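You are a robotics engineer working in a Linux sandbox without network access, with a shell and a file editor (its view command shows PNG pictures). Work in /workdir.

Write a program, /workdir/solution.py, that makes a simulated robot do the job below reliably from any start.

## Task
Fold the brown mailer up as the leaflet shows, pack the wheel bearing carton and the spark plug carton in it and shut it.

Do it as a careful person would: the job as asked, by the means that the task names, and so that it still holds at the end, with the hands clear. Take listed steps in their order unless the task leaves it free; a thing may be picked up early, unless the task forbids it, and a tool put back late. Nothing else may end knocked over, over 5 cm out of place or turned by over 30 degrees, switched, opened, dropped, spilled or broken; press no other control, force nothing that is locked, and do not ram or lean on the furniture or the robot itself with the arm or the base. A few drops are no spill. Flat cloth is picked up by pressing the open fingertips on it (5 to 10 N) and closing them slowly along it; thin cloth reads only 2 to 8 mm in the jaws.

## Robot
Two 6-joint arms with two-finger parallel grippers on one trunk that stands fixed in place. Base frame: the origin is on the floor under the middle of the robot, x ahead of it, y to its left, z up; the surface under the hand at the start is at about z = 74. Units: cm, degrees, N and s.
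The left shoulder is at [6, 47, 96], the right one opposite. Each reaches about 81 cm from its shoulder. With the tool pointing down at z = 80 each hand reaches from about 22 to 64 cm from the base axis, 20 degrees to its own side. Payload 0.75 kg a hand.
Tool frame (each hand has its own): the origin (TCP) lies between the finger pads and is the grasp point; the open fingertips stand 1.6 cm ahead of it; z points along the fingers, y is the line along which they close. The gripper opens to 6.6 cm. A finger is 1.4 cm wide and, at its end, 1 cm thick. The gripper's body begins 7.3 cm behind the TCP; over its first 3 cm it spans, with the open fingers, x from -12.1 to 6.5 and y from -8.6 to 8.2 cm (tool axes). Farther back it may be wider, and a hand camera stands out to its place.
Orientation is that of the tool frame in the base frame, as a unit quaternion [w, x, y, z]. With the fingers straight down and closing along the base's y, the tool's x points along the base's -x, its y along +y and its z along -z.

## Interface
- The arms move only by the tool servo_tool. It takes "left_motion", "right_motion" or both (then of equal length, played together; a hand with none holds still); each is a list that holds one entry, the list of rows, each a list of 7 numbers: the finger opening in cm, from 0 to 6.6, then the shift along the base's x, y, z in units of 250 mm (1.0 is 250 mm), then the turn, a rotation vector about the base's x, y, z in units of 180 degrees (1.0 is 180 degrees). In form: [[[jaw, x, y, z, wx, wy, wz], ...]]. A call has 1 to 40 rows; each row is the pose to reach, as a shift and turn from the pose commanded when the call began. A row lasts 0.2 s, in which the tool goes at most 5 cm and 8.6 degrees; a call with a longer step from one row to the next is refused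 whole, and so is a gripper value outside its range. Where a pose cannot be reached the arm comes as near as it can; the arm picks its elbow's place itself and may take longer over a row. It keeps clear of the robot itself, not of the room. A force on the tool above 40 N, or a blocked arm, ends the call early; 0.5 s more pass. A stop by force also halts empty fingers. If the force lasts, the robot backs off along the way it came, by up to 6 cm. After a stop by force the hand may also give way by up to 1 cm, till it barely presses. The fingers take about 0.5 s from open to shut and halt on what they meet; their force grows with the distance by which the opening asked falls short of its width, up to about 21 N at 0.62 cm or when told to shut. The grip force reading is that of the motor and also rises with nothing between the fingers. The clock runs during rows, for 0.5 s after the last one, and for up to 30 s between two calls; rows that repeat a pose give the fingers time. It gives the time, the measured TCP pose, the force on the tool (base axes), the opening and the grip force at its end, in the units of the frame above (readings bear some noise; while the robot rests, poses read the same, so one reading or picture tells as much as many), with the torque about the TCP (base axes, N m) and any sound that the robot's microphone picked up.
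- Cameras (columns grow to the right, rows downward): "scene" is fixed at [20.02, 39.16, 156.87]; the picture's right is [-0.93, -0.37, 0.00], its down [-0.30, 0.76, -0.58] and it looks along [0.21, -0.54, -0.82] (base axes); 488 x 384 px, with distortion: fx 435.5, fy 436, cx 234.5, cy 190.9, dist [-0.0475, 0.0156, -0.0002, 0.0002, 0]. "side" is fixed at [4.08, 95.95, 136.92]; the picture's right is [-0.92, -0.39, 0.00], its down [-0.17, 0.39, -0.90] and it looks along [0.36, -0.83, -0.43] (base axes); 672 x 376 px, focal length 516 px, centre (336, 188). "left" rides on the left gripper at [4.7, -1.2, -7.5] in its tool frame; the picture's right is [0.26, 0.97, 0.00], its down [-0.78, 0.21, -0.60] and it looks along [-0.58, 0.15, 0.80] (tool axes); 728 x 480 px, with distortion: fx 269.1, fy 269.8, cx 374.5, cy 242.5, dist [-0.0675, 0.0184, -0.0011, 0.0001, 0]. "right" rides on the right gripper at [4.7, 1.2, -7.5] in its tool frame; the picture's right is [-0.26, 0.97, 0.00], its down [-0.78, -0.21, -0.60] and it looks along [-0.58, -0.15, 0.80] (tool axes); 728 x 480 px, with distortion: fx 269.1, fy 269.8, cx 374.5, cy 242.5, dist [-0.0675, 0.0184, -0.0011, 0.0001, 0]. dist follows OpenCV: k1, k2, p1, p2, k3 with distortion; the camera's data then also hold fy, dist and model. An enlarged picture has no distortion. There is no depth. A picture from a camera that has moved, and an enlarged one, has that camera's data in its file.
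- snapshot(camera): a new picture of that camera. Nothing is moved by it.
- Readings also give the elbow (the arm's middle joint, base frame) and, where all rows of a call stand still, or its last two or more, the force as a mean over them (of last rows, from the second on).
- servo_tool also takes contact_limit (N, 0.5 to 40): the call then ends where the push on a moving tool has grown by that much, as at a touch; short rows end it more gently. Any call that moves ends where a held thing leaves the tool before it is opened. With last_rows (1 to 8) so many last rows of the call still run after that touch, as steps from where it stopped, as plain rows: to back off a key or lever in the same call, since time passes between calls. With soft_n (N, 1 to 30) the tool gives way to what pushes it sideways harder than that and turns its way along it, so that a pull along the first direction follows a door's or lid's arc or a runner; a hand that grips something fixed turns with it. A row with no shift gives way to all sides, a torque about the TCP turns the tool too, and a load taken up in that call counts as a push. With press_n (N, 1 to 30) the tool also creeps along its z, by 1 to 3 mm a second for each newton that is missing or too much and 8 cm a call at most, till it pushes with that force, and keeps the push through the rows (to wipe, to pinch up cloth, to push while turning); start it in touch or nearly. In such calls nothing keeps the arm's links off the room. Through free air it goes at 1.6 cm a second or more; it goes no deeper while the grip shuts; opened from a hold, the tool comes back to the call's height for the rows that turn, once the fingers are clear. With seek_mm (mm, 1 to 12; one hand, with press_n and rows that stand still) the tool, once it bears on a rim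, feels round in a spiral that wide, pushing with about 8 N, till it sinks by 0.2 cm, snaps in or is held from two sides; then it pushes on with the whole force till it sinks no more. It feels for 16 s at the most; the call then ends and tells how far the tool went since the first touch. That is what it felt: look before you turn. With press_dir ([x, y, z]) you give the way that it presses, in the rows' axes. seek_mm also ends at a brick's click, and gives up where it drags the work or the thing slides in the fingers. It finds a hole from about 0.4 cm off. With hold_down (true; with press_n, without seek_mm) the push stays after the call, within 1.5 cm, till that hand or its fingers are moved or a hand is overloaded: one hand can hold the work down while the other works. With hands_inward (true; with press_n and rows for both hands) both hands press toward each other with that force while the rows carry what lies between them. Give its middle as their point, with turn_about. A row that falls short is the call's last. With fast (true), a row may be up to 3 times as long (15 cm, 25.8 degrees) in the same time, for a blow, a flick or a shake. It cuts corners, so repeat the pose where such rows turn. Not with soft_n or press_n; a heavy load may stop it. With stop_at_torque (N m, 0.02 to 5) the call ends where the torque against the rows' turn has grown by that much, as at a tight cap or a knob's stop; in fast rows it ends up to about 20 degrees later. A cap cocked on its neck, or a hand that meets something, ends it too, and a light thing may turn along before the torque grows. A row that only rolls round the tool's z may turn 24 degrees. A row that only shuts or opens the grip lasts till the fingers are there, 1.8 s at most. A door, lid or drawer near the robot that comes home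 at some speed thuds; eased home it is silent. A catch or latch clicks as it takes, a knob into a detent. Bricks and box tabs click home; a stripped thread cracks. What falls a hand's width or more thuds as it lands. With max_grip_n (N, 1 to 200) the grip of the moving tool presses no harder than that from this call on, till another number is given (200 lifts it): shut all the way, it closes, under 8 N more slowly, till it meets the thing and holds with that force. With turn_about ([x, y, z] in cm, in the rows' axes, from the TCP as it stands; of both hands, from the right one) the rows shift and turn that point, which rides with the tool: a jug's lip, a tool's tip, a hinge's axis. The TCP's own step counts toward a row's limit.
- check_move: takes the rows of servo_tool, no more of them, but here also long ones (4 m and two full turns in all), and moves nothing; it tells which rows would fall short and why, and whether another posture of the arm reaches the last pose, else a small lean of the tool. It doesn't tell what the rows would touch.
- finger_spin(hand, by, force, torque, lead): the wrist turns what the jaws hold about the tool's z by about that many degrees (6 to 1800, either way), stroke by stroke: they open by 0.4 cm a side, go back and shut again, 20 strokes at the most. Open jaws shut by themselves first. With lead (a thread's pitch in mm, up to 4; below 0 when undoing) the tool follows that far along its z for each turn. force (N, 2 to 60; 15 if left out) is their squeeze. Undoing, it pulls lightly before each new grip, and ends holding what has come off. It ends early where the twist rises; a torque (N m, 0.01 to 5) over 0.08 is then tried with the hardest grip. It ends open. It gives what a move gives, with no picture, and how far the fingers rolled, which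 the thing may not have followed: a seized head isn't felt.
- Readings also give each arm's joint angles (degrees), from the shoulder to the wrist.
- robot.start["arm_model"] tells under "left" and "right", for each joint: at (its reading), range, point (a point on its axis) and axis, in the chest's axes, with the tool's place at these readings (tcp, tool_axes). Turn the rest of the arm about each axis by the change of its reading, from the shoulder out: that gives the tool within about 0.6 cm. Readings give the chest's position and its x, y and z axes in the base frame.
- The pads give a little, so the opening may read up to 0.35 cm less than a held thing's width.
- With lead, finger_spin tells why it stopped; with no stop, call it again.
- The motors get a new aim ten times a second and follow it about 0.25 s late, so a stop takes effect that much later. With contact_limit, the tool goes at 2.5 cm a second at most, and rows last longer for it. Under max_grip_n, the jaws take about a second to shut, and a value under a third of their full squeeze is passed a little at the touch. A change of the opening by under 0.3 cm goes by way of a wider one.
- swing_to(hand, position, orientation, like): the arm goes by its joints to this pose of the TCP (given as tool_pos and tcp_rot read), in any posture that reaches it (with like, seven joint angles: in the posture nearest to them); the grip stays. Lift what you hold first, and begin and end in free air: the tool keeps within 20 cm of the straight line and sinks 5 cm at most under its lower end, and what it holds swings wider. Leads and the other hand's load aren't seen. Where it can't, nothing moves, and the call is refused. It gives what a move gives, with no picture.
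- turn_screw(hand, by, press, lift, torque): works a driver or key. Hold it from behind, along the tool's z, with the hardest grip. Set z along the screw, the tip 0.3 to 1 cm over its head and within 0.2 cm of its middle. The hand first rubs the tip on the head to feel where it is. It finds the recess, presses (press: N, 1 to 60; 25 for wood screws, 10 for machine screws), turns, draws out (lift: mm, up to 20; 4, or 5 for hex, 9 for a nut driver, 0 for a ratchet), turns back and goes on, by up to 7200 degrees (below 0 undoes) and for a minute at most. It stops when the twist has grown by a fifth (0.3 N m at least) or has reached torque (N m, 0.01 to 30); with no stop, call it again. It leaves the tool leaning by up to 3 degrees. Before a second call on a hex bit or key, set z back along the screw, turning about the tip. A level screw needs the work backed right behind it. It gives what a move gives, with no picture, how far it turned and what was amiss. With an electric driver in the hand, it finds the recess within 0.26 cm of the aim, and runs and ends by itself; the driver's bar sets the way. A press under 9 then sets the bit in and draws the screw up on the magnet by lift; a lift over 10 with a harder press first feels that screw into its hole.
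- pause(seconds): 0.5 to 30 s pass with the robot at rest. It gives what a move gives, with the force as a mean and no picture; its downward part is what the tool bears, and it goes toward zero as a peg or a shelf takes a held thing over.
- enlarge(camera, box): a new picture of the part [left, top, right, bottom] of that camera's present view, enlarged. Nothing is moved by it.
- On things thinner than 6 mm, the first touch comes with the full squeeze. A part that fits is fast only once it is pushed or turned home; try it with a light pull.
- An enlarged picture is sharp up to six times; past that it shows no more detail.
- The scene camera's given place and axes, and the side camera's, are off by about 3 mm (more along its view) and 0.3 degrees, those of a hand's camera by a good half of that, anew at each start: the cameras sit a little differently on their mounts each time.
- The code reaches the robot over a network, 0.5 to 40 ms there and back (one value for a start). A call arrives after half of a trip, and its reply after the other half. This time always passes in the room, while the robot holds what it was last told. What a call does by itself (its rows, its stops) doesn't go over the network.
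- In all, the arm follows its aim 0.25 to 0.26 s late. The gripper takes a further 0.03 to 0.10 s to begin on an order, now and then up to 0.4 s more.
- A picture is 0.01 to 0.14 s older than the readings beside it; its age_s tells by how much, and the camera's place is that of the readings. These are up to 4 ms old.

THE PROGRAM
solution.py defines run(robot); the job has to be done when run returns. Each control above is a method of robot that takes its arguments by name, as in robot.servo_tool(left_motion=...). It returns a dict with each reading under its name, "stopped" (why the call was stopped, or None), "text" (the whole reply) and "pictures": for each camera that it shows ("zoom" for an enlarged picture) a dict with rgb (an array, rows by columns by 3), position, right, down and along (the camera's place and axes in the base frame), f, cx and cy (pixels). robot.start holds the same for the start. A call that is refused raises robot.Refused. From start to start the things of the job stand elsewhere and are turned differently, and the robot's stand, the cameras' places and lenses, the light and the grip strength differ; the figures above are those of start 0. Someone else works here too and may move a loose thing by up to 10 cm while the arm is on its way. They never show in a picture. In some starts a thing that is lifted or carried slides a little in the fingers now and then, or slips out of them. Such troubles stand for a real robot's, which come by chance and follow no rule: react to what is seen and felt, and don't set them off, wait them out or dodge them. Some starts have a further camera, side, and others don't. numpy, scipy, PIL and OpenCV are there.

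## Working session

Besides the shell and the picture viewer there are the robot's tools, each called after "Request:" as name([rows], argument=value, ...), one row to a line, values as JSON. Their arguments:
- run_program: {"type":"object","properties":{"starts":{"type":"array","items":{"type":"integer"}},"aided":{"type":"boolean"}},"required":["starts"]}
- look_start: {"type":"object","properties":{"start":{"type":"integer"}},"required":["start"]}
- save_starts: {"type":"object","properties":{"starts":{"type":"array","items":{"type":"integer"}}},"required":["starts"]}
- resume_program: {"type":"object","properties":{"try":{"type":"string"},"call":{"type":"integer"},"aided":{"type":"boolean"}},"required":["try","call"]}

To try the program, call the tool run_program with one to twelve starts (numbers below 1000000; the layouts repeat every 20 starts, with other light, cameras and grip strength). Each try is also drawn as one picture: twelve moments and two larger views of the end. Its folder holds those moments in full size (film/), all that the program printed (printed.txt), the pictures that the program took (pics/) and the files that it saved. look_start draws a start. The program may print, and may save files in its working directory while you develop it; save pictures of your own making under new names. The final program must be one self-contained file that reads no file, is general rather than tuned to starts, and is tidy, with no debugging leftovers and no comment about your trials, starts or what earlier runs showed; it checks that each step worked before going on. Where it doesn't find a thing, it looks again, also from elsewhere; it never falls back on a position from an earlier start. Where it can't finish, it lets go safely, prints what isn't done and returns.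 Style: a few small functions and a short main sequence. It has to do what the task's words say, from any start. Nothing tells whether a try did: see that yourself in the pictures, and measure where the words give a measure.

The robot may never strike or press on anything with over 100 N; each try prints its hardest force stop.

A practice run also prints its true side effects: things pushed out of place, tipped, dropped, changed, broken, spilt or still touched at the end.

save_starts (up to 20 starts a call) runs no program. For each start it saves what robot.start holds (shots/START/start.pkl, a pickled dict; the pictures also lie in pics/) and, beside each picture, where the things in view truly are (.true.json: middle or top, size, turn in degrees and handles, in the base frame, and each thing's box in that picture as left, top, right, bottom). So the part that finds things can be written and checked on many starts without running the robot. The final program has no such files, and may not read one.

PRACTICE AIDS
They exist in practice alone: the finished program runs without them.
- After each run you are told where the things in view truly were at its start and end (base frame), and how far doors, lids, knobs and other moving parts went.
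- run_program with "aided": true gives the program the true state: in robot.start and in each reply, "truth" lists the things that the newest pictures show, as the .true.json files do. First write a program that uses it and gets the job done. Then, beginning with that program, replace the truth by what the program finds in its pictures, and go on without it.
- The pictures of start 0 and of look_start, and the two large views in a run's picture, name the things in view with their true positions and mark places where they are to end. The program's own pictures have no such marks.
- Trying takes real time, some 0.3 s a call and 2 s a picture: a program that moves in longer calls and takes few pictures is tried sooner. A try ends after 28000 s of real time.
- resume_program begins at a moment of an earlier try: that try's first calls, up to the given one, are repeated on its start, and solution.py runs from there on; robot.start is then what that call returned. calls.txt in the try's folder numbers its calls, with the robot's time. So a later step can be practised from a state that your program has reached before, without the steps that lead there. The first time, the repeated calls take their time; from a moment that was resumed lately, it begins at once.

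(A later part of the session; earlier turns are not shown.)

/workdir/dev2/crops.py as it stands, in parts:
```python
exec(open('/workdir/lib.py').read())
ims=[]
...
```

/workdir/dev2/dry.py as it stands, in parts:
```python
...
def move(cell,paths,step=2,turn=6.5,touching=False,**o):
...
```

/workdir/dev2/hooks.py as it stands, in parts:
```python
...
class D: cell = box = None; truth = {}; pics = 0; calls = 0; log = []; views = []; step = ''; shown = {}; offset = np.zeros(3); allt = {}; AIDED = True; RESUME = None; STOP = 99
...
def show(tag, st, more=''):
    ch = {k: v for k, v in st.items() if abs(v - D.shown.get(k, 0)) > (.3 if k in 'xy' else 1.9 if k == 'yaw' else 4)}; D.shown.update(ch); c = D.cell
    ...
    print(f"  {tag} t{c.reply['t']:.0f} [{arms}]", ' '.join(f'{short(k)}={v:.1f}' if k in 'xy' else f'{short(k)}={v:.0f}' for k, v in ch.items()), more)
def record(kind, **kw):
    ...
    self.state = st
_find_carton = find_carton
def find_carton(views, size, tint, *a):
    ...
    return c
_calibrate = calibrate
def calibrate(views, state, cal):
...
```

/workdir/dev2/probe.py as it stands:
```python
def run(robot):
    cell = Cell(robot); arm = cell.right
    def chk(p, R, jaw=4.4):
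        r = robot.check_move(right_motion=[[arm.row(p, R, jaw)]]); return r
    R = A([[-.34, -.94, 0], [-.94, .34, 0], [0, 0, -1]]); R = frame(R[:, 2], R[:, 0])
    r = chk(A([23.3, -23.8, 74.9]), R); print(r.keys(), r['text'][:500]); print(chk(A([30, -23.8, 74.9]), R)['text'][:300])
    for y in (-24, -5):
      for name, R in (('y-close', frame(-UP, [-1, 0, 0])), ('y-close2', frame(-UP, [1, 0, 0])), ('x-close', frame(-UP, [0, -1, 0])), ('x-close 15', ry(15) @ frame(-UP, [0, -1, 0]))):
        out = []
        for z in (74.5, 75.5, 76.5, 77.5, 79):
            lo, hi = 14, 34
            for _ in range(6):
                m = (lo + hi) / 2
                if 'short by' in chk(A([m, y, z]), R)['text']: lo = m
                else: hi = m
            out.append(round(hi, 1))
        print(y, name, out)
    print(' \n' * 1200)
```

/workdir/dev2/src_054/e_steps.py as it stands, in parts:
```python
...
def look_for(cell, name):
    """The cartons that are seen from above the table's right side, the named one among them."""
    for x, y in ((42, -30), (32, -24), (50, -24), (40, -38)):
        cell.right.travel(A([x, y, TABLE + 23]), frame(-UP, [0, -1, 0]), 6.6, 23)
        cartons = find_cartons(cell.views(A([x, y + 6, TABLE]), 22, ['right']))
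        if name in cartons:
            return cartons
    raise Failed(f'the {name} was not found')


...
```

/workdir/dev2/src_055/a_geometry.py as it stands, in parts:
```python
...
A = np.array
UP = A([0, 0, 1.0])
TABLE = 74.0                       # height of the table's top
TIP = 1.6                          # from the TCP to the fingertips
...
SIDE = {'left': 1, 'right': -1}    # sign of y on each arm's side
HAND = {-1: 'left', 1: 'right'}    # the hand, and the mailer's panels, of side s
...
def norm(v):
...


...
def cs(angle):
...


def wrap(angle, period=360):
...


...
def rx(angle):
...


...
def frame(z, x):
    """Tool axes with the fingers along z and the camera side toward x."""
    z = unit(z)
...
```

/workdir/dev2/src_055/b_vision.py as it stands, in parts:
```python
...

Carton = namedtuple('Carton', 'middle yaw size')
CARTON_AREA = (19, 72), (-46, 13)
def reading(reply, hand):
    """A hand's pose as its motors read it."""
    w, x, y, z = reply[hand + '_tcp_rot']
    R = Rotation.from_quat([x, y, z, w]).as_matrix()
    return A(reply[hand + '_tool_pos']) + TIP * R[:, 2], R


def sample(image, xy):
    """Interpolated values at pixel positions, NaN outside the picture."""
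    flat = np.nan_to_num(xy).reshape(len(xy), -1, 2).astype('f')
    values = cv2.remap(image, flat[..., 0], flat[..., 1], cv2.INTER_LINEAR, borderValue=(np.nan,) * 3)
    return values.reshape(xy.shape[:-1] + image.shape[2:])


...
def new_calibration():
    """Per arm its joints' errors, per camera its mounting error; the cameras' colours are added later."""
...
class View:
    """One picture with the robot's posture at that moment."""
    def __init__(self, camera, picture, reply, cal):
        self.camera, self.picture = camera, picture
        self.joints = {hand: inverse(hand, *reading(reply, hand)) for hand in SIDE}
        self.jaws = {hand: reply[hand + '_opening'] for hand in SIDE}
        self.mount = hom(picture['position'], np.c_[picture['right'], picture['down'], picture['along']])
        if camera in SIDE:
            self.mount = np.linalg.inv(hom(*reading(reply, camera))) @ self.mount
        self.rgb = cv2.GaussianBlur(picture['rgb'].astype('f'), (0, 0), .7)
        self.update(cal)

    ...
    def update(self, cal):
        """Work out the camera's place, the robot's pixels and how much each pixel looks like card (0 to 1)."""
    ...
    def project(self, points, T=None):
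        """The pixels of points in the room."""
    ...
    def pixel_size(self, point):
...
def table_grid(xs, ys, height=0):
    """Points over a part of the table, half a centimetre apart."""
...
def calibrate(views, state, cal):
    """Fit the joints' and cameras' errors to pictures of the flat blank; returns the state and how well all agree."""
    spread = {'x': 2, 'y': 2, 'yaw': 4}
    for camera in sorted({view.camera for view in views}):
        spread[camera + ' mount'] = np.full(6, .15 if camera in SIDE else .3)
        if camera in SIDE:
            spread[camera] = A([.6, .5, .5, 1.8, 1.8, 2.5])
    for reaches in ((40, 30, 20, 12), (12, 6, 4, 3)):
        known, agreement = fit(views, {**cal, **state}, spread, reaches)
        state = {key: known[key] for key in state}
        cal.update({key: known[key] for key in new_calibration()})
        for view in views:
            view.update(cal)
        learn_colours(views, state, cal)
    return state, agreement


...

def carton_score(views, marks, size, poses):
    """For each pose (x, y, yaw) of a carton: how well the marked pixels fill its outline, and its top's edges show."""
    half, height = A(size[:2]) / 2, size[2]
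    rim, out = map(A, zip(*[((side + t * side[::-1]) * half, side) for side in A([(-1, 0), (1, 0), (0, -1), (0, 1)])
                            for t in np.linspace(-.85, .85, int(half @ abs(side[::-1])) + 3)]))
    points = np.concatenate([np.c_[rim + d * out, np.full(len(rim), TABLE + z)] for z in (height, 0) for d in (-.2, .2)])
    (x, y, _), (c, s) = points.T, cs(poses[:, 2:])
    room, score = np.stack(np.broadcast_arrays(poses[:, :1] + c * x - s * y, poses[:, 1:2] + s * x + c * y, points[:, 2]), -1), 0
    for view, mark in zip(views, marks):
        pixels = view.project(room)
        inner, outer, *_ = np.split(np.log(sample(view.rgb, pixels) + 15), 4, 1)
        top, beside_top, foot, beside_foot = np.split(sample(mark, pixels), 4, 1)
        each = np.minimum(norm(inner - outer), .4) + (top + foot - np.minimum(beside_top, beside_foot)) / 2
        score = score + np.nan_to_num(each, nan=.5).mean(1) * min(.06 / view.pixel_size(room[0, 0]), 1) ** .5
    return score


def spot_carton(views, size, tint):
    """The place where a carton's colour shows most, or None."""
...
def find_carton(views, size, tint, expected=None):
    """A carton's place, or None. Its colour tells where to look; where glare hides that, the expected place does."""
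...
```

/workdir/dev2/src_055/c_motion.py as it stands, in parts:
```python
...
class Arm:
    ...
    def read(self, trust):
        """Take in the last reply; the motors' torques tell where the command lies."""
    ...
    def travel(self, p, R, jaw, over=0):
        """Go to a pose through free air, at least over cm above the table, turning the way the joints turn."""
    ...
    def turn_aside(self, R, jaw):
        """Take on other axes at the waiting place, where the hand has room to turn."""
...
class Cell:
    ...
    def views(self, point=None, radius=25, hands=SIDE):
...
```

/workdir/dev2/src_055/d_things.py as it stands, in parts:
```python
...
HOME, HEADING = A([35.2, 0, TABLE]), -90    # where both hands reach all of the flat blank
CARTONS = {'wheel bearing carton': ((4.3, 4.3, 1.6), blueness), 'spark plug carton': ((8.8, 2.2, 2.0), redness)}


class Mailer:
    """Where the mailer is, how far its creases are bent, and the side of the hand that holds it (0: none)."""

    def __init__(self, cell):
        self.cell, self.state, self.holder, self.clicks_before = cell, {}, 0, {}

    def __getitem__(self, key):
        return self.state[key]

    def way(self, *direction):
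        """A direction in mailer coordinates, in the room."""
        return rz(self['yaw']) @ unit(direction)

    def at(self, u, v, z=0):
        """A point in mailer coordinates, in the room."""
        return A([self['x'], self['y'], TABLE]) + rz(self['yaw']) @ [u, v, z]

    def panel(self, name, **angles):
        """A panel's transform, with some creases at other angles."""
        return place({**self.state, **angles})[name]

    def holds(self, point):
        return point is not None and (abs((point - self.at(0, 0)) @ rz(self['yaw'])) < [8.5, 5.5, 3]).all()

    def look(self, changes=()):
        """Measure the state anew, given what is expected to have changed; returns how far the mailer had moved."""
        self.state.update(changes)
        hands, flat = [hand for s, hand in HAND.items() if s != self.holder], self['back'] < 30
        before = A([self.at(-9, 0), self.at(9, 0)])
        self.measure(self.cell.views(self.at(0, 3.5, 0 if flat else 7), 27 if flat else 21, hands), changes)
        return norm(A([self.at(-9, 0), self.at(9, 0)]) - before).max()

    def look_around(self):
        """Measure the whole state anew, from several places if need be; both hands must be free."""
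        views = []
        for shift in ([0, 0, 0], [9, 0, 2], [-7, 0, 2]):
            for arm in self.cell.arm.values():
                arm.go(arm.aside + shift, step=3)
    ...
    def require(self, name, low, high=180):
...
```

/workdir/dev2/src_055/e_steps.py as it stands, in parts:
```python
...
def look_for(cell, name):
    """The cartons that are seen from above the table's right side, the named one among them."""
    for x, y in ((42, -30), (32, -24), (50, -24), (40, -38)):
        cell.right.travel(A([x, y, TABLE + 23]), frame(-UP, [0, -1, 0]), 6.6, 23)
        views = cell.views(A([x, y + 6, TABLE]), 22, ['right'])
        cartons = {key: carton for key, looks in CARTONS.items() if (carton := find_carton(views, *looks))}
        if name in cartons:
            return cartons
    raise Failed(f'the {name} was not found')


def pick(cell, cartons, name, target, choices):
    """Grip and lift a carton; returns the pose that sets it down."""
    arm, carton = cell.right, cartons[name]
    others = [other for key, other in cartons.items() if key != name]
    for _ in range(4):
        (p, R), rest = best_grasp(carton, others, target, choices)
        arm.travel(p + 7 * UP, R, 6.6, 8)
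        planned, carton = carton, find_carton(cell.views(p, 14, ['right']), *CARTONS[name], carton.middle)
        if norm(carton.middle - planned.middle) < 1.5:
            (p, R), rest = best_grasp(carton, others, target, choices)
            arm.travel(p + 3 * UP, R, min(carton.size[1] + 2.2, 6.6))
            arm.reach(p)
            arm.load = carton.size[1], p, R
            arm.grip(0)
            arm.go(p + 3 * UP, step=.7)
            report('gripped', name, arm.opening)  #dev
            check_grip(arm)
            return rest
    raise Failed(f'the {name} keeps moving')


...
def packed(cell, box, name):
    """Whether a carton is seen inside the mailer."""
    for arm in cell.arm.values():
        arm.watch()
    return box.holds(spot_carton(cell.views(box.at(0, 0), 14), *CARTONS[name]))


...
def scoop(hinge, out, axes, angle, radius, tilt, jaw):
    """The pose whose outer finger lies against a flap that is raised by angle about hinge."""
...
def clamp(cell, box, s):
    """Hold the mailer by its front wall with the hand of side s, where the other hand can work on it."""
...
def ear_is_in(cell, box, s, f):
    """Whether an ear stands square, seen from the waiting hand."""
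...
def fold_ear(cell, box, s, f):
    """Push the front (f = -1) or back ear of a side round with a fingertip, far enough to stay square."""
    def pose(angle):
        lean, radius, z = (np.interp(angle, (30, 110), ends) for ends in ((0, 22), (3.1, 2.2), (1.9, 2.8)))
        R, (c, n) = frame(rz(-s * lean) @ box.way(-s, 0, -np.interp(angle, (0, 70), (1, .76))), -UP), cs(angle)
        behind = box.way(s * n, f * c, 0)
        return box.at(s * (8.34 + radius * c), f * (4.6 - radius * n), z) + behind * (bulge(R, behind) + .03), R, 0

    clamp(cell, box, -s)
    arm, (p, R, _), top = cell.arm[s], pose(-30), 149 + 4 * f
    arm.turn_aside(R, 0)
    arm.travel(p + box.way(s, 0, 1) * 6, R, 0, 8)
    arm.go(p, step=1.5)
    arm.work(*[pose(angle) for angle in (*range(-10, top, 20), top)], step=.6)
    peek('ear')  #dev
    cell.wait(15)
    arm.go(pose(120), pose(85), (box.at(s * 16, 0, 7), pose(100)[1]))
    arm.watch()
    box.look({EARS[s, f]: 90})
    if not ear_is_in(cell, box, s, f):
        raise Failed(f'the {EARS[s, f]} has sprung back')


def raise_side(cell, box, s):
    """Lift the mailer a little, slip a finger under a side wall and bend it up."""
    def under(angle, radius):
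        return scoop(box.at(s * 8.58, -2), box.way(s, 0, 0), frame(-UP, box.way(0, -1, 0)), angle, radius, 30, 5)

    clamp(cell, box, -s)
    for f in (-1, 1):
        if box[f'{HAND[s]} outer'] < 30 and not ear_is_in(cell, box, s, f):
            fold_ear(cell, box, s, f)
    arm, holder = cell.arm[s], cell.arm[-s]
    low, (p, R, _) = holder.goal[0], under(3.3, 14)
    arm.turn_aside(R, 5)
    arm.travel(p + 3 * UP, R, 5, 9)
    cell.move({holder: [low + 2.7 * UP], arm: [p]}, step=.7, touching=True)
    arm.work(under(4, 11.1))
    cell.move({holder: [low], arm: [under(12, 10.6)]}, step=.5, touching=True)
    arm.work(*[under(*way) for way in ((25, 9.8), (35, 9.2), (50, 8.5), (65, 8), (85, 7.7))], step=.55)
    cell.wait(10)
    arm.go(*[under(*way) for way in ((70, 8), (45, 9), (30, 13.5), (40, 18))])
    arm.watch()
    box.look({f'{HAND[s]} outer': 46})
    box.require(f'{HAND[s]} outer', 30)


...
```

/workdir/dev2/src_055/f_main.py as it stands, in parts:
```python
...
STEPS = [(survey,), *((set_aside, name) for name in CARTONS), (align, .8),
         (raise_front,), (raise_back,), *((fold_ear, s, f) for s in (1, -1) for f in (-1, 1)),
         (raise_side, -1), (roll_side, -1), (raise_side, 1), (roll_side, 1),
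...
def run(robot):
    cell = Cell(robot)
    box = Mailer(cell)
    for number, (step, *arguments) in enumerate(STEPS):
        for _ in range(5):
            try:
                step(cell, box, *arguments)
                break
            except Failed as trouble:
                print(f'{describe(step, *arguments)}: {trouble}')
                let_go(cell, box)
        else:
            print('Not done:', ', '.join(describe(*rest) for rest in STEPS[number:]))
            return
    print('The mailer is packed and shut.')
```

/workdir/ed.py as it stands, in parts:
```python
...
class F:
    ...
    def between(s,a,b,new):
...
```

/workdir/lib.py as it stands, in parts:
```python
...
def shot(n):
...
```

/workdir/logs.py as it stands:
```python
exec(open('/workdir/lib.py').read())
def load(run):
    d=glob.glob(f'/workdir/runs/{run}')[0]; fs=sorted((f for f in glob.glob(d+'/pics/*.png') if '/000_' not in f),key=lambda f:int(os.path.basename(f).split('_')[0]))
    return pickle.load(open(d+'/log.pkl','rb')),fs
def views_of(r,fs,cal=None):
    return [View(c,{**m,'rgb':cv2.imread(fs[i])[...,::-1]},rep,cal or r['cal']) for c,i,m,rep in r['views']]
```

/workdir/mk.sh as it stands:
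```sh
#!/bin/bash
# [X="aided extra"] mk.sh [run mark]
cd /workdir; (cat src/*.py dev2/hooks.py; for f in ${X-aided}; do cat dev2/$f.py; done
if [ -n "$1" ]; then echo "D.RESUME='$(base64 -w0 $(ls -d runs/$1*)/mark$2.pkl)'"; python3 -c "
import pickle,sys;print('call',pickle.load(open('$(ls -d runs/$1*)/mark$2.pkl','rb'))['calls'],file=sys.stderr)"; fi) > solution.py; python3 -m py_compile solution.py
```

```bash
cd /workdir && cat > /tmp/a.py <<'E'
exec(open('/workdir/lib.py').read())
def rep(poses):
    r={}
    for h,(p,R) in poses.items():
        x,y,z,w=Rotation.from_matrix(R).as_quat(); r.update({h+'_tool_pos':p-TIP*R[:,2],h+'_tcp_rot':[w,x,y,z],h+'_opening':6.6})
    return r
W=lambda h: rx(-24*SIDE[h])@frame(-UP,[0,SIDE[h],0])
g=table_grid((22,62),(-36,-15),1.6)
for n in list(range(1000,1020))+list(range(2000,2004)):
    st,tr=shot(n); pic=st['pictures']['scene']; o=''
    for left in ([35,21,96],[35,36,96],[30,40,96]):
        vis=[]
        for x,y in ((42,-30),(32,-24),(50,-24),(40,-38)):
            v=View('scene',pic,rep({'left':(A(left,float),W('left')),'right':(A([x,y,97.]),frame(-UP,[0,-1,0]))}),new_calibration())
            vis.append(np.nan_to_num(1-sample(v.robot,v.project(g)))>.5)
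        o+=' | %.2f any %.2f'%(vis[0].mean(),np.any(vis,0).mean())
    print(n,A(pic['position']).round(),A(st['pictures']['side']['position']).round() if 'side' in st['pictures'] else None,o)
E
python3 /tmp/a.py
```

```text
1000 [ 15.  58. 133.] [ 10. -75. 121.]  | 0.00 any 0.00 | 0.00 any 0.00 | 0.00 any 0.00
1001 [ 17. -72. 137.] [  7.  64. 118.]  | 1.00 any 1.00 | 1.00 any 1.00 | 1.00 any 1.00
1002 [ 80. -55. 145.] [ 21.  72. 120.]  | 0.90 any 1.00 | 0.90 any 1.00 | 0.90 any 1.00
1003 [ 23.  50. 155.] [  15. -119.  126.]  | 0.94 any 0.94 | 1.00 any 1.00 | 1.00 any 1.00
1004 [ -15. -132.  176.] [ 28.  73. 119.]  | 0.89 any 0.91 | 0.89 any 0.91 | 0.89 any 0.91
1005 [ 29.  59. 153.] [  6. -79. 117.]  | 0.54 any 0.54 | 1.00 any 1.00 | 1.00 any 1.00
1006 [-17. -48. 136.] [ 21.  72. 106.]  | 0.57 any 0.73 | 0.57 any 0.73 | 0.57 any 0.73
1007 [ 25. -70. 138.] [ 36.  82. 111.]  | 0.99 any 0.99 | 0.99 any 0.99 | 0.99 any 0.99
1008 [-25. -93. 216.] [ 12. -90. 116.]  | 0.32 any 0.64 | 0.32 any 0.64 | 0.32 any 0.64
1009 [ 19.  73. 134.] [  6. -76. 125.]  | 0.07 any 0.07 | 0.00 any 0.00 | 0.00 any 0.00
1010 [ 70.  34. 152.] [ 10.  62. 115.]  | 1.00 any 1.00 | 1.00 any 1.00 | 1.00 any 1.00
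1011 [-27. -63. 179.] [ 24.  81. 104.]  | 0.22 any 0.26 | 0.22 any 0.26 | 0.22 any 0.26
1012 [ 20.  52. 155.] [ 11. -84. 109.]  | 0.89 any 0.89 | 1.00 any 1.00 | 1.00 any 1.00
1013 [-15. -51. 135.] [ 24.  76. 105.]  | 0.40 any 0.40 | 0.40 any 0.40 | 0.40 any 0.40
1014 [ 12. -66. 129.] [ 14.  70. 115.]  | 0.88 any 0.94 | 0.88 any 0.94 | 0.88 any 0.94
1015 [ 13.  71. 136.] [ 50. -87. 127.]  | 0.00 any 0.00 | 0.00 any 0.00 | 0.00 any 0.00
1016 [ -8. -38. 162.] [  -0. -115.  123.]  | 0.72 any 0.92 | 0.72 any 0.92 | 0.72 any 0.92
1017 [ 19.  67. 140.] [   6. -107.  133.]  | 0.00 any 0.00 | 0.00 any 0.00 | 0.44 any 0.44
1018 [ 21.  62. 131.] [ 28. -87. 112.]  | 0.00 any 0.00 | 0.00 any 0.00 | 0.00 any 0.00
1019 [-48. 103. 184.] [ 34. -84. 113.]  | 0.85 any 0.85 | 0.78 any 0.78 | 0.63 any 0.63
2000 [ 23. -74. 131.] [  8.  63. 123.]  | 1.00 any 1.00 | 1.00 any 1.00 | 1.00 any 1.00
2001 [ 17.  59. 137.] [ 19. -82. 119.]  | 0.00 any 0.00 | 0.00 any 0.00 | 0.56 any 0.56
2002 [-19. -67. 179.] [ 17. -88. 103.]  | 0.16 any 0.35 | 0.16 any 0.35 | 0.16 any 0.35
2003 [  5. -93. 168.] [ -8.  96. 140.]  | 0.91 any 0.99 | 0.91 any 0.99 | 0.91 any 0.99
```

```bash
cd /workdir && cat > dev2/pale.py <<'E'
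exec(open('/workdir/logs.py').read())
from multiprocessing import Pool
CART={'wheel bearing carton': ((4.3, 4.3, 1.6), blueness), 'spark plug carton': ((8.8, 2.2, 2.0), redness)}
def marks_of(views,tint):
    out=[]
    for view in views:
        pale=np.where(view.robot>0,np.nan,np.log(view.rgb.min(-1)+15))
        table=np.nanmedian(sample(pale,view.project(table_grid((22,60),(-40,-15)))))
        out.append(np.minimum(2*tint(view.rgb)+np.maximum((pale-table)/.15-.8,0),1))
    return out
def fitc(views,marks,size,spot):
    pose=spot*[1,1,0]
    for shift, turn, n in ((2, 90, 11), (1, 15, 7), (.3, 5, 5)):
        poses = pose + A(list(product(*(np.linspace(-d, d, n) for d in (shift, shift, turn)))))
        sc=carton_score(views, marks, size, poses); pose = poses[sc.argmax()]
    return pose,sc.max()/sum(min(.06 / view.pixel_size(A([*pose[:2],TABLE])), 1) ** .5 for view in views)
def job(d):
    try: log,fs=load(os.path.basename(d))
    except Exception: return []
    out=[];seen=set()
    for r in log:
        if r['kind']!='cartons' or r['name']!='spark plug carton': continue
        r['views']=[v for v in r['views'] if v[0]=='right']
        if not r['views']: continue
        vs=views_of(r,fs)
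        if vs[0].T[2,3]<100: continue
        key=(tuple(vs[0].T[:3,3].round(-0).astype(int)//4),tuple(round(c['centre'][0]) for c in r['cartons'].values()))
        if key in seen: continue
        seen.add(key)
        for name,(size,tint) in CART.items():
            if name not in r['cartons']: continue
            t=A(r['cartons'][name]['centre']); spot=spot_carton(vs,size,tint); marks=marks_of(vs,tint)
            vis=1-sample(vs[0].robot,vs[0].project(t[None,None]))[0,0]
            g=table_grid(*CARTON_AREA,size[2]); votes=np.nan_to_num(sample(marks[0],vs[0].project(g)))
            votes=cv2.GaussianBlur(votes,(0,0),3)-cv2.GaussianBlur(votes,(0,0),9); c=[]
            for _ in range(3):
                s=g.reshape(-1,3)[votes.argmax()]; m=votes.max(); votes[norm(g-s)<6]=0
                p,sc=fitc(vs,marks,size,s); other=[k for k in r['cartons'] if k!=name]
                kind='T' if norm(p[:2]-t[:2])<1.5 else 'o' if other and norm(p[:2]-r['cartons'][other[0]]['centre'][:2])<4.5 else 'x'
                c.append((kind,round(float(m),2),round(float(sc),2),p[:2].round().tolist()))
            out.append((os.path.basename(d),name[:5],round(r['t']),t[1]>-14,vis,spot is not None and norm(spot[:2]-t[:2])<4,spot is None,c))
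    return out
with Pool(2) as P: R=sum(P.map(job,sorted(glob.glob('/workdir/runs/05[248]*'))),[])
pickle.dump(R,open('/tmp/pale.pkl','wb'))
E
time python3 dev2/pale.py; cat > /tmp/a.py <<'E'
import pickle,numpy as np
R=pickle.load(open('/tmp/pale.pkl','rb'))
for n in ('wheel','spark'):
    r=[x for x in R if x[1]==n and not x[3]]
    print(n,len(r),'colour ok',sum(x[5] for x in r),'none',sum(x[6] for x in r))
    for k in 'Tox':
        s=[c[2] for x in R if x[1]==n for c in x[7] if c[0]==k]; print('  ',k,len(s),np.percentile(s,[0,5,25,50,75,95,100]).round(2))
    for x in r:
        if not x[5]: print('  ',x[0],x[2],x[4],x[6],[c[:3] for c in x[7]])
E
python3 /tmp/a.py
```

```text
wheel 129 colour ok 92 none 37
   T 124 [0.41 0.83 1.18 1.25 1.36 1.43 1.44]
   o 131 [0.4  0.45 0.5  0.55 0.61 0.68 0.71]
   x 228 [0.03 0.26 0.44 0.52 0.67 0.76 0.79]
   052_start21 66 1.0 True [('T', 0.58, 1.34), ('x', 0.23, 0.49), ('x', 0.19, 0.39)]
   052_start25 66 0.0 True [('o', 0.14, 0.54), ('x', 0.12, 0.56), ('o', 0.02, 0.49)]
   052_start30 66 1.0 True [('T', 0.56, 1.13), ('x', 0.17, 0.39), ('x', 0.14, 0.46)]
   052_start30 68 1.0 True [('T', 0.53, 1.18), ('o', 0.32, 0.64), ('x', 0.02, 0.48)]
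   052_start38 66 1.0 True [('T', 0.52, 1.16), ('o', 0.14, 0.5), ('x', 0.02, 0.5)]
   052_start39 86 1.0 True [('T', 0.59, 1.17), ('o', 0.18, 0.58), ('x', 0.11, 0.15)]
   054_start41 68 1.0 True [('T', 0.54, 1.25), ('o', 0.15, 0.59), ('o', 0.08, 0.56)]
   054_start41 98 1.0 True [('T', 0.52, 1.25), ('o', 0.14, 0.64), ('o', 0.07, 0.56)]
   054_start43 850 1.0 True [('T', 0.54, 1.19), ('o', 0.25, 0.54), ('x', 0.17, 0.33)]
   054_start45 70 0.0 True [('o', 0.24, 0.59), ('o', 0.08, 0.55), ('x', 0.02, 0.5)]
   054_start49 80 0.9355813 True [('x', 0.25, 0.57), ('x', 0.23, 0.48), ('T', 0.19, 0.82)]
   054_start49 823 1.0 True [('T', 0.51, 1.16), ('x', 0.21, 0.29), ('x', 0.21, 0.42)]
   054_start49 852 1.0 True [('T', 0.24, 0.76), ('x', 0.21, 0.29), ('x', 0.21, 0.41)]
   054_start52 68 1.0 True [('T', 0.55, 1.19), ('o', 0.01, 0.53), ('x', 0.0, 0.52)]
   054_start52 71 1.0 True [('T', 0.58, 1.26), ('o', 0.14, 0.55), ('o', 0.06, 0.57)]
   054_start52 96 1.0 True [('T', 0.55, 1.12), ('o', 0.02, 0.53), ('x', 0.0, 0.52)]
   054_start52 827 1.0 True [('T', 0.56, 1.13), ('o', 0.19, 0.54), ('o', 0.06, 0.54)]
   054_start55 122 1.0 True [('T', 0.5, 1.01), ('x', 0.46, 0.59), ('x', 0.46, 0.76)]
   054_start55 965 1.0 True [('T', 0.4, 0.89), ('x', 0.38, 0.5), ('x', 0.22, 0.58)]
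   054_start56 69 1.0 True [('T', 0.58, 1.28), ('o', 0.14, 0.55), ('x', 0.07, 0.21)]
   054_start56 90 1.0 True [('T', 0.59, 1.21), ('o', 0.13, 0.54), ('x', 0.11, 0.22)]
   054_start56 935 1.0 True [('T', 0.6, 1.22), ('o', 0.12, 0.65), ('x', 0.07, 0.29)]
   058_start62 86 1.0 True [('T', 0.58, 1.19), ('o', 0.14, 0.53), ('x', 0.0, 0.52)]
   058_start62 88 1.0 True [('T', 0.59, 1.22), ('o', 0.14, 0.53), ('x', 0.03, 0.23)]
   058_start62 115 1.0 True [('T', 0.55, 1.19), ('o', 0.31, 0.64), ('o', 0.05, 0.55)]
   058_start62 858 1.0 True [('T', 0.55, 1.22), ('o', 0.35, 0.6), ('x', 0.0, 0.52)]
   058_start75 87 1.0 True [('T', 0.43, 1.09), ('x', 0.35, 0.51), ('x', 0.33, 0.66)]
   058_start75 110 1.0 True [('T', 0.45, 1.09), ('x', 0.33, 0.51), ('x', 0.28, 0.63)]
   058_start77 84 1.0 True [('T', 0.25, 0.7), ('x', 0.07, 0.48), ('o', 0.05, 0.56)]
   058_start77 86 1.0 True [('T', 0.56, 1.17), ('o', 0.16, 0.48), ('x', 0.08, 0.52)]
   058_start77 112 1.0 True [('T', 0.24, 0.68), ('o', 0.19, 0.49), ('x', 0.05, 0.46)]
   058_start77 965 1.0 True [('T', 0.52, 1.07), ('o', 0.35, 0.64), ('x', 0.01, 0.51)]
   058_start79 85 1.0 True [('T', 0.57, 1.09), ('o', 0.15, 0.57), ('x', 0.03, 0.13)]
   058_start79 87 1.0 True [('T', 0.47, 0.9), ('o', 0.14, 0.54), ('x', 0.03, 0.26)]
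   058_start79 90 1.0 True [('T', 0.55, 1.3), ('o', 0.17, 0.54), ('x', 0.0, 0.39)]
   058_start79 92 0.0 True [('x', 0.01, 0.03), ('x', 0.01, 0.26), ('x', 0.0, 0.1)]
   058_start79 113 1.0 True [('T', 0.56, 1.32), ('o', 0.17, 0.59), ('x', 0.03, 0.49)]
spark 161 colour ok 137 none 22
   T 174 [0.63 0.8  1.02 1.23 1.37 1.43 1.44]
   o 97 [0.27 0.39 0.54 0.63 0.67 0.86 1.01]
   x 212 [0.04 0.34 0.51 0.61 0.71 0.82 0.89]
   052_start20 65 1.0 True [('T', 0.36, 0.8), ('o', 0.27, 0.48), ('x', 0.0, 0.56)]
   052_start20 87 0.9375 True [('T', 0.32, 0.86), ('o', 0.28, 0.64), ('x', 0.05, 0.63)]
   052_start26 65 1.0 True [('T', 0.47, 1.23), ('o', 0.29, 0.66), ('x', 0.06, 0.49)]
   052_start26 87 1.0 True [('T', 0.45, 1.19), ('o', 0.29, 0.69), ('x', 0.12, 0.76)]
   052_start30 68 1.0 True [('o', 0.52, 0.85), ('T', 0.31, 1.09), ('x', 0.12, 0.78)]
   052_start30 121 1.0 True [('T', 0.39, 1.34), ('o', 0.21, 0.72), ('x', 0.2, 0.48)]
   052_start38 780 1.0 True [('T', 0.35, 1.07), ('o', 0.28, 0.61), ('T', 0.11, 0.66)]
   052_start38 820 1.0 True [('T', 0.35, 1.17), ('T', 0.14, 0.76), ('x', 0.06, 0.23)]
   054_start52 68 0.6302084 False [('o', 0.53, 0.65), ('T', 0.21, 0.72), ('x', 0.0, 0.52)]
   054_start52 96 0.9401042 False [('o', 0.55, 0.69), ('T', 0.25, 0.73), ('x', 0.0, 0.52)]
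   058_start60 65 0.921875 True [('T', 0.35, 0.77), ('o', 0.26, 0.48), ('x', 0.02, 0.24)]
   058_start60 93 0.9842865 True [('T', 0.36, 0.8), ('o', 0.27, 0.58), ('x', 0.0, 0.55)]
   058_start60 115 0.6979167 True [('T', 0.32, 0.75), ('o', 0.27, 0.63), ('x', 0.01, 0.55)]
   058_start60 142 1.0 True [('T', 0.37, 1.19), ('o', 0.27, 0.63), ('x', 0.06, 0.61)]
   058_start60 144 1.0 True [('T', 0.37, 1.42), ('o', 0.28, 0.64), ('x', 0.06, 0.81)]
   058_start60 1092 1.0 True [('T', 0.37, 1.19), ('x', 0.05, 0.51), ('o', 0.04, 0.39)]
   058_start60 1094 1.0 True [('T', 0.37, 1.44), ('o', 0.16, 0.41), ('x', 0.07, 0.81)]
   058_start62 858 1.0 True [('o', 0.54, 1.01), ('T', 0.35, 1.4), ('x', 0.0, 0.33)]
   058_start66 63 1.0 True [('T', 0.46, 1.18), ('o', 0.26, 0.58), ('x', 0.06, 0.42)]
   058_start66 83 1.0 True [('T', 0.46, 1.2), ('o', 0.28, 0.66), ('x', 0.06, 0.38)]
   058_start66 86 1.0 True [('T', 0.45, 1.19), ('o', 0.27, 0.66), ('x', 0.06, 0.69)]
   058_start73 112 1.0 True [('T', 0.32, 1.13), ('o', 0.25, 0.49), ('x', 0.25, 0.36)]
   058_start77 965 1.0 True [('o', 0.5, 0.95), ('T', 0.34, 1.26), ('x', 0.01, 0.51)]
   058_start79 92 0.0 True [('x', 0.01, 0.04), ('x', 0.01, 0.26), ('x', 0.0, 0.08)]
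real	0m31.280s
user	0m52.087s
sys	0m3.013s
```

```bash
cd /workdir && cat ed.py && python3 - <<'E'
exec(open('/workdir/ed.py').read())
import re
s=open('src/b_vision.py').read()
i=s.index('def carton_score')
s=s[:i]+'''CARTONS = {'wheel bearing carton': ((4.3, 4.3, 1.6), blueness), 'spark plug carton': ((8.8, 2.2, 2.0), redness)}


def carton_marks(view, tint, ground):
    """How much each pixel stands out from the table at these points, by a carton's colour or by being pale."""
    pale = np.where(view.robot > 0, np.nan, np.log(view.rgb.min(-1) + 15))
    around = sample(pale, view.project(ground))
    table = np.nanmedian(around) if np.isfinite(around).any() else np.inf
    return np.minimum(2 * tint(view.rgb) + np.maximum((pale - table) / .15 - .8, 0), 1)


def carton_score(views, marks, size, poses):
    """For each pose (x, y, yaw) of a carton: how well the marked pixels fill its outline, and its top's edges show."""
    half, height = A(size[:2]) / 2, size[2]
    rim, out = map(A, zip(*[((side + t * side[::-1]) * half, side) for side in A([(-1, 0), (1, 0), (0, -1), (0, 1)])
                            for t in np.linspace(-.85, .85, int(half @ abs(side[::-1])) + 3)]))
    points = np.concatenate([np.c_[rim + d * out, np.full(len(rim), TABLE + z)] for z in (height, 0) for d in (-.2, .2)])
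    (x, y, _), (c, s) = points.T, cs(poses[:, 2:])
    room, scores = np.stack(np.broadcast_arrays(poses[:, :1] + c * x - s * y, poses[:, 1:2] + s * x + c * y, points[:, 2]), -1), []
    for view, mark in zip(views, marks):
        pixels = view.project(room)
        inner, outer, *_ = np.split(np.log(sample(view.rgb, pixels) + 15), 4, 1)
        top, beside_top, foot, beside_foot = np.split(sample(mark, pixels), 4, 1)
        each = np.minimum(norm(inner - outer), .4) + (top + foot - np.minimum(beside_top, beside_foot)) / 2
        scores.append(np.nan_to_num(each, nan=.5).mean(1))
    return np.average(scores, 0, [min(.06 / view.pixel_size(room[0, 0]), 1) ** .5 for view in views])


def fit_carton(views, name, spot):
    """The place near spot where a carton fits the pictures best."""
    (size, tint), ground, pose = CARTONS[name], table_grid(*CARTON_AREA), spot * [1, 1, 0]
    marks = [carton_marks(view, tint, ground[norm(ground[..., :2] - pose[:2]) < 9]) for view in views]
    for shift, turn, n in ((3.5, 90, 15), (3, 15, 13), (.5, 8, 7), (.15, 3, 7)):
        poses = pose + A(list(product(*(np.linspace(-d, d, n) for d in (shift, shift, turn)))))
        scores = carton_score(views, marks, size, poses)
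        pose = poses[scores.argmax()]
    return Carton(A([*pose[:2], TABLE]), pose[2], size, scores.max())


def spot_carton(views, name):
    """The place where a carton's colour shows most, or None."""
    size, tint = CARTONS[name]
    ground, votes = table_grid(*CARTON_AREA, size[2]), 0
    for view in views:
        pixels = view.project(ground)
        votes = votes + np.nan_to_num(np.maximum(sample(tint(view.rgb), pixels) - .15, -.15) * (1 - sample(view.robot, pixels)))
    votes = cv2.GaussianBlur(votes, (0, 0), 2.2)
    return ground.reshape(-1, 3)[votes.argmax()] if votes.max() > .15 else None


def pale_spots(view):
    """The places of the three most striking small pale things on the table."""
    ground = table_grid(*CARTON_AREA, 1.8)
    votes = np.nan_to_num(sample(carton_marks(view, blueness, table_grid((22, 60), (-40, -15))), view.project(ground)))
    votes = cv2.GaussianBlur(votes, (0, 0), 3) - cv2.GaussianBlur(votes, (0, 0), 9)
    for _ in range(3):
        spot = ground.reshape(-1, 3)[votes.argmax()]
        votes[norm(ground - spot) < 6] = 0
        yield spot


def find_cartons(views):
    """The cartons that are seen: by their colour or, where glare washes that out, by their shape in the last view."""
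    cartons = {name: fit_carton(views, name, spot) for name in CARTONS if (spot := spot_carton(views, name)) is not None}
    for spot in pale_spots(views[-1]) if len(cartons) < len(CARTONS) else ():
        fits = {name: fit_carton(views[-1:], name, spot) for name in CARTONS}
        name = max(fits, key=lambda key: fits[key].score)
        if fits[name].score > .95 and all(norm(other.middle - fits[name].middle) > 3 for other in cartons.values()):
            cartons.setdefault(name, fits[name])
    return cartons
'''
s=s.replace("Carton = namedtuple('Carton', 'middle yaw size')","Carton = namedtuple('Carton', 'middle yaw size score', defaults=[0])")
open('src/b_vision.py','w').write(s)
s=open('src/d_things.py').read()
s=re.sub(r"CARTONS = .*\n","",s); open('src/d_things.py','w').write(s)
s=open('src/e_steps.py').read()
def rep(a,b):
    global s
    assert s.count(a)==1,a
    s=s.replace(a,b)
rep('''        views = cell.views(A([x, y + 6, TABLE]), 22, ['right'])
        cartons = {key: carton for key, looks in CARTONS.items() if (carton := find_carton(views, *looks))}
''','''        cartons = find_cartons(cell.views(A([x, y + 6, TABLE]), 22, ['right']))
''')
rep('''        planned, carton = carton, find_carton(cell.views(p, 14, ['right']), *CARTONS[name], carton.middle)
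''','''        views, planned = cell.views(p, 14, ['right']), carton
        carton = find_cartons(views).get(name) or fit_carton(views, name, planned.middle)
''')
rep("spot_carton(cell.views(box.at(0, 0), 14), *CARTONS[name])","spot_carton(cell.views(box.at(0, 0), 14), name)")
rep('''    arm, (p, R, _), top = cell.arm[s], pose(-30), 149 + 4 * f
''','''    arm, (p, R, _), top = cell.arm[s], pose(-30), 149 + 4 * f
    p = p + box.way(0, 1, 0) * 1.4 * (f > 0)    # the back wall leans outward
''')
rep("    for f in (-1, 1):\n        if box[f'{HAND[s]} outer']","    for f in (1, -1):\n        if box[f'{HAND[s]} outer']")
open('src/e_steps.py','w').write(s)
s=open('src/f_main.py').read()
rep("for s in (1, -1) for f in (-1, 1)","for s in (1, -1) for f in (1, -1)")
rep("range(5)","range(6)")
open('src/f_main.py','w').write(s)
s=open('dev2/hooks.py').read()
i=s.index('_find_carton = find_carton'); j=s.index('_calibrate = calibrate')
s=s[:i]+'''_find_cartons = find_cartons
def find_cartons(views):
    cs_ = _find_cartons(views); o = []
    for name in CARTONS:
        c, t = cs_.get(name), D.allt.get(name)
        if c and t:
            e = c.middle[:2] - t['centre'][:2] - D.offset[:2]
            o += [name[:5], c.middle[:2].round(1), 'e%.1f,%d s%.2f' % (norm(e), round(wrap(c.yaw - t['yaw'], 90 if c.size[0] < 5 else 180)), c.score), '!' * int(norm(e) > 1), t.get('tilt') or '']
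        else: o += [name[:5], c.middle[:2].round(1) if c else 'none', t and t['centre']]
    print('  cartons', *o)
    keep = D.views[-len(views):]; D.views = keep; record('cartons', name='spark plug carton', found={k: tuple(c) for k, c in cs_.items()}, state=dict(D.box.state)); D.views = list(keep)
    return cs_
'''+s[j:]
open('dev2/hooks.py','w').write(s)
E
cat > dev2/pale2.py <<'E'
exec(open('/workdir/logs.py').read())
from multiprocessing import Pool
def job(d):
    try: log,fs=load(os.path.basename(d))
    except Exception: return []
    out=[];seen=set()
    for r in log:
        if r['kind']!='cartons': continue
        key=r['views'][-1][1]
        if key in seen: continue
        seen.add(key); allv=r['views']
        for mode in ('hand','noside'):
            r['views']=[v for v in allv if v[0]=='right' or mode=='noside' and v[0]=='scene']
            vs=views_of(r,fs); t0=time.time(); cs_=find_cartons(vs); t0=time.time()-t0
            off=[x for x in log if x['kind']=='look'][0]; off=A([off['found'][k]-off['true'][k] for k in 'xy'])
            for name in CARTONS:
                if name not in r['cartons']: continue
                t=A(r['cartons'][name]['centre']); c=cs_.get(name)
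                out.append((os.path.basename(d),mode,name[:5],round(r['t']),t[1]>-14,vs[-1].T[2,3]>100,name==r['name'],spot_carton(vs,name) is None,c and round(norm(c.middle[:2]-t[:2]-off),1),c and round(c.score,2),t0))
    return out
with Pool(2) as P: R=sum(P.map(job,sorted(glob.glob('/workdir/runs/05[248]*')),1),[])
pickle.dump(R,open('/tmp/pale.pkl','wb'))
for mode in ('hand','noside'):
  for n in ('wheel','spark'):
    for far in (True,False):
        r=[x for x in R if x[1]==mode and x[2]==n and x[5]==far and (far or x[6])]
        print(mode,n,'far' if far else 'near',len(r),'no colour',sum(x[7] for x in r if not x[4]),'missed',sum(x[8] is None for x in r if not x[4]),'wrong',[(x[0][-2:],x[3],x[7],x[8],x[9]) for x in r if x[8] and x[8]>1.2])
print(max(x[-1] for x in R))
E
time python3 dev2/pale2.py | sed 's/np.float64//g'
```

```text
import sys
class F:
    def __init__(s,n): s.n='/workdir/src/'+n if '/' not in n else n; s.s=open(s.n).read()
    def rep(s,a,b):
        assert s.s.count(a)==1,(a,s.s.count(a)); s.s=s.s.replace(a,b); open(s.n,'w').write(s.s)
    def between(s,a,b,new):
        i=s.s.index(a); j=s.s.index(b,i) if b else len(s.s); s.s=s.s[:i]+new+s.s[j:]; open(s.n,'w').write(s.s)
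hand wheel far 204 no colour 60 missed 10 wrong [('45', 864, False, (4.4), (0.7)), ('49', 101, True, (1.8), (1.14)), ('49', 823, True, (1.8), (1.12)), ('70', 900, False, (3.7), (0.63)), ('71', 905, False, (2.7), (0.5))]
hand wheel near 72 no colour 3 missed 0 wrong [('49', 84, True, (1.9), (1.32)), ('49', 828, False, (1.9), (1.4)), ('49', 859, False, (1.8), (1.4))]
hand spark far 204 no colour 29 missed 11 wrong [('49', 80, False, (1.9), (1.39)), ('49', 101, False, (1.9), (1.35)), ('49', 823, False, (1.8), (1.34)), ('49', 852, False, (1.9), (1.36)), ('49', 904, False, (1.8), (1.34))]
hand spark near 71 no colour 10 missed 0 wrong [('49', 106, False, (1.9), (1.38)), ('49', 908, False, (1.9), (1.35))]
noside wheel far 204 no colour 44 missed 8 wrong [('45', 864, False, (4.5), (0.61)), ('49', 80, False, (1.8), (0.95)), ('49', 101, False, (1.8), (0.97)), ('49', 823, False, (1.8), (0.96)), ('49', 852, False, (1.7), (0.91)), ('52', 870, False, (1.7), (0.52)), ('56', 980, False, (2.0), (0.72)), ('71', 905, False, (2.7), (0.5)), ('77', 1015, False, (2.7), (0.58))]
noside wheel near 72 no colour 2 missed 0 wrong [('49', 84, False, (1.7), (1.17)), ('49', 828, False, (1.8), (1.09)), ('49', 859, False, (1.8), (1.29))]
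noside spark far 204 no colour 28 missed 11 wrong [('49', 80, False, (1.7), (1.12)), ('49', 101, False, (1.7), (1.11)), ('49', 823, False, (1.7), (1.13)), ('49', 852, False, (1.7), (1.14)), ('49', 904, False, (1.7), (1.15))]
noside spark near 71 no colour 7 missed 0 wrong [('49', 106, False, (1.7), (1.1)), ('49', 908, False, (2.0), (1.02))]
2.6878836154937744
real	4m53.233s
user	7m57.504s
sys	0m58.888s
```

```bash
cd /workdir && python3 - <<'E'
exec(open('/workdir/ed.py').read())
f=F('e_steps.py')
f.between('def raise_side','    cell.move({holder: [low + 2.7','''def raise_side(cell, box, s):
    """Lift the mailer a little, slip a finger under a side wall and bend it up."""
    def under(angle, radius):
        return scoop(box.at(s * 8.58, -2), box.way(s, 0, 0), frame(-UP, box.way(0, -1, 0)), angle, radius, 30, jaw)

    outer, top, inner = (f'{HAND[s]} {name}' for name in ('outer', 'top', 'inner'))
    clamp(cell, box, -s)
    kinked = box[top] + box[inner] > 30    # as happens when the front ear keeps the wall down
    for f in (1, -1):
        if box[outer] < 30 and (kinked and f < 0 or not ear_is_in(cell, box, s, f)):
            fold_ear(cell, box, s, f)
    arm, holder, jaw = cell.arm[s], cell.arm[-s], 0 if kinked else 5
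    low, (p, R, _) = holder.goal[0], under(3.3, 14)
    arm.turn_aside(R, jaw)
    arm.travel(p + 3 * UP, R, jaw, 9)
''')
f.rep('''    box.look({f'{HAND[s]} outer': 46})
    box.require(f'{HAND[s]} outer', 30)''','''    box.look({outer: 46})
    box.require(outer, 30)''')
E
cat dev2/stop.py; X="aided noside" ./mk.sh; python3 dev2/dry.py 3 2>&1 | tail -3; X="aided noside" ./mk.sh 058_start73 10
```

```text
D.STOP=2
    find_carton=lambda v,size,tint,*a:[c for c in CAR.values() if c.size==size][0]; spot_carton=lambda *a:find_carton(*a).middle; ear_stands_out=lambda *a:False
                                                                                                          ~~~~~~~~~~~^^^^
TypeError: <lambda>() missing 1 required positional argument: 'tint'call 297
```

Request:
resume_program(try="058_start73", call=297, aided=true)

```text
start 73: the program ran to its end; ended at 871 s after 138 calls; force stops 0; side effects: none; picture: runs/059_start73/film.png
truly, at the start (base frame, cm): brown mailer middle [36.0, 2.7, 74.1], turned -107.0 degrees; wheel bearing carton middle [29.5, -20.9, 74.8], turned -135.0 degrees; brown mailer inside top [36.3, 2.6, 74.2], turned -107.0 degrees; spark plug carton middle [46.1, -25.8, 75.0], turned 113.0 degrees; brown mailer front wall middle [28.8, 4.9, 74.1], turned to 0.0 degrees (shut 90.0, open 0.0); brown mailer right front ear middle [25.9, -5.1, 74.1], turned to -0.0 degrees (shut 90.0, open 0.0); brown mailer left front ear middle [31.9, 14.7, 74.1], turned to -0.0 degrees (shut 90.0, open 0.0); brown mailer right outer wall middle [32.6, -8.4, 74.1], turned to -0.0 degrees (shut 90.0, open 0.0); brown mailer back wall middle [43.2, 0.5, 74.1], turned to -0.0 degrees (shut 90.0, open 0.0); brown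 mailer right wall top middle [31.7, -11.4, 74.1], turned to -0.0 degrees (shut 90.0, open 0.0); brown mailer left outer wall middle [39.3, 13.7, 74.1], turned to -0.0 degrees (shut 90.0, open 0.0); brown mailer right back ear middle [40.0, -9.3, 74.1], turned to 0.0 degrees (shut 90.0, open 0.0); brown mailer right inner wall middle [30.8, -14.4, 74.1], turned to -0.0 degrees (shut 90.0, open 0.0); brown mailer left wall top middle [40.2, 16.8, 74.1], turned to -0.0 degrees (shut 90.0, open 0.0); brown mailer left back ear middle [46.0, 10.4, 74.1], turned to 0.0 degrees (shut 90.0, open 0.0); brown mailer left inner wall middle [41.1, 19.8, 74.1], turned to -0.0 degrees (shut 90.0, open 0.0)
truly, at the end (base frame, cm): brown mailer middle [41.7, 1.3, 74.1], turned -88.0 degrees; wheel bearing carton middle [27.8, -27.4, 74.8], turned 179.0 degrees; brown mailer inside top [42.1, 1.4, 74.2], turned -88.0 degrees; spark plug carton middle [47.1, -27.4, 75.0], turned 0.0 degrees; brown mailer left inner wall middle [41.0, 19.2, 74.1], turned to 0.0 degrees (shut 90.0, open 0.0); brown mailer left wall top middle [41.1, 16.1, 74.1], turned to 0.1 degrees (shut 90.0, open 0.0); brown mailer right inner wall middle [42.4, -16.5, 74.1], turned to 0.1 degrees (shut 90.0, open 0.0); brown mailer left front ear middle [33.9, 11.4, 74.1], turned to 0.0 degrees (shut 90.0, open 0.0); brown mailer left outer wall middle [41.3, 12.9, 74.1], turned to 0.0 degrees (shut 90.0, open 0.0); brown mailer right wall top middle [42.3, -13.4, 74.1], turned to 0.0 degrees (shut 90.0, open 0.0); brown mailer right front ear middle [34.8, -9.3, 74.1], turned to 0.7 degrees (shut 90.0, open 0.0); brown mailer right outer wall middle [42.2, -10.2, 74.1], turned to 0.1 degrees (shut 90.0, open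 0.0); brown mailer left back ear middle [48.7, 11.9, 74.1], turned to 0.2 degrees (shut 90.0, open 0.0); folded work t-shirt middle [45.2, 40.5, 76.9], turned -89.0 degrees; brown mailer right back ear middle [49.5, -8.7, 74.1], turned to 0.4 degrees (shut 90.0, open 0.0); folded work t-shirt middle [44.7, 40.7, 74.9], turned -91.0 degrees
truly, parts that move: brown mailer front wall turns from 90 (shut) to 0 (open) degrees: 0 at the start, -0.4 to 0.1 on the way, -0 at the end; brown mailer right front ear turns from 90 (shut) to 0 (open) degrees: -0 at the start, -0 to 0.7 on the way, 0.7 at the end; brown mailer left front ear turns from 90 (shut) to 0 (open) degrees: -0 at the start, -0 to -0 on the way, 0 at the end; brown mailer right outer wall turns from 90 (shut) to 0 (open) degrees: -0 at the start, -0 to 0.1 on the way, 0.1 at the end; brown mailer back wall turns from 90 (shut) to 0 (open) degrees: -0 at the start, -0.1 to 0.1 on the way, 0 at the end; brown mailer right wall top turns from 90 (shut) to 0 (open) degrees: -0 at the start, -0.2 to 0.1 on the way, 0 at the end; brown mailer left outer wall turns from 90 (shut) to 0 (open) degrees: -0 at the start, -0.1 to -0 on the way, 0 at the end; brown mailer right back ear turns from 90 (shut) to 0 (open) degrees: 0 at the start, -0.1 to 0.4 on the way, 0.4 at the end
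, pack wheel bearing carton, pack spark plug carton, fold tuck -1, fold wing -1, fold wing 1, shut
```

```bash
cd /workdir && sed -i 's/find_carton=lambda v,size,tint,\*a:\[c for c in CAR.values() if c.size==size\]\[0\]; spot_carton=lambda \*a:find_carton(\*a).middle/find_cartons=lambda v:dict(CAR); spot_carton=lambda v,n:CAR[n].middle/' dev2/dry.py && cat > dev2/kink.py <<'E'
D.STOP=14; D.once=set()
def weak(s,f):
    if f<0 and s not in D.once:
        D.once.add(s); return 116
    return 149+4*f
E
X="aided noside" ./mk.sh; python3 dev2/dry.py 3 2>&1 | tail -3 | cut -c1-200; X="aided noside kink" ./mk.sh; sed -i 's/pose(-30), 149 + 4 \* f/pose(-30), weak(s, f)/' solution.py; grep -n 'weak(' solution.py
```

```text
   !! turn_aside:723<watch:729 l f:lid 0.7@1/10
The mailer is packed and shut.
looks 49 t 971.6000000000008
1269:    arm, (p, R, _), top = cell.arm[s], pose(-30), weak(s, f)
1684:def weak(s,f):
```

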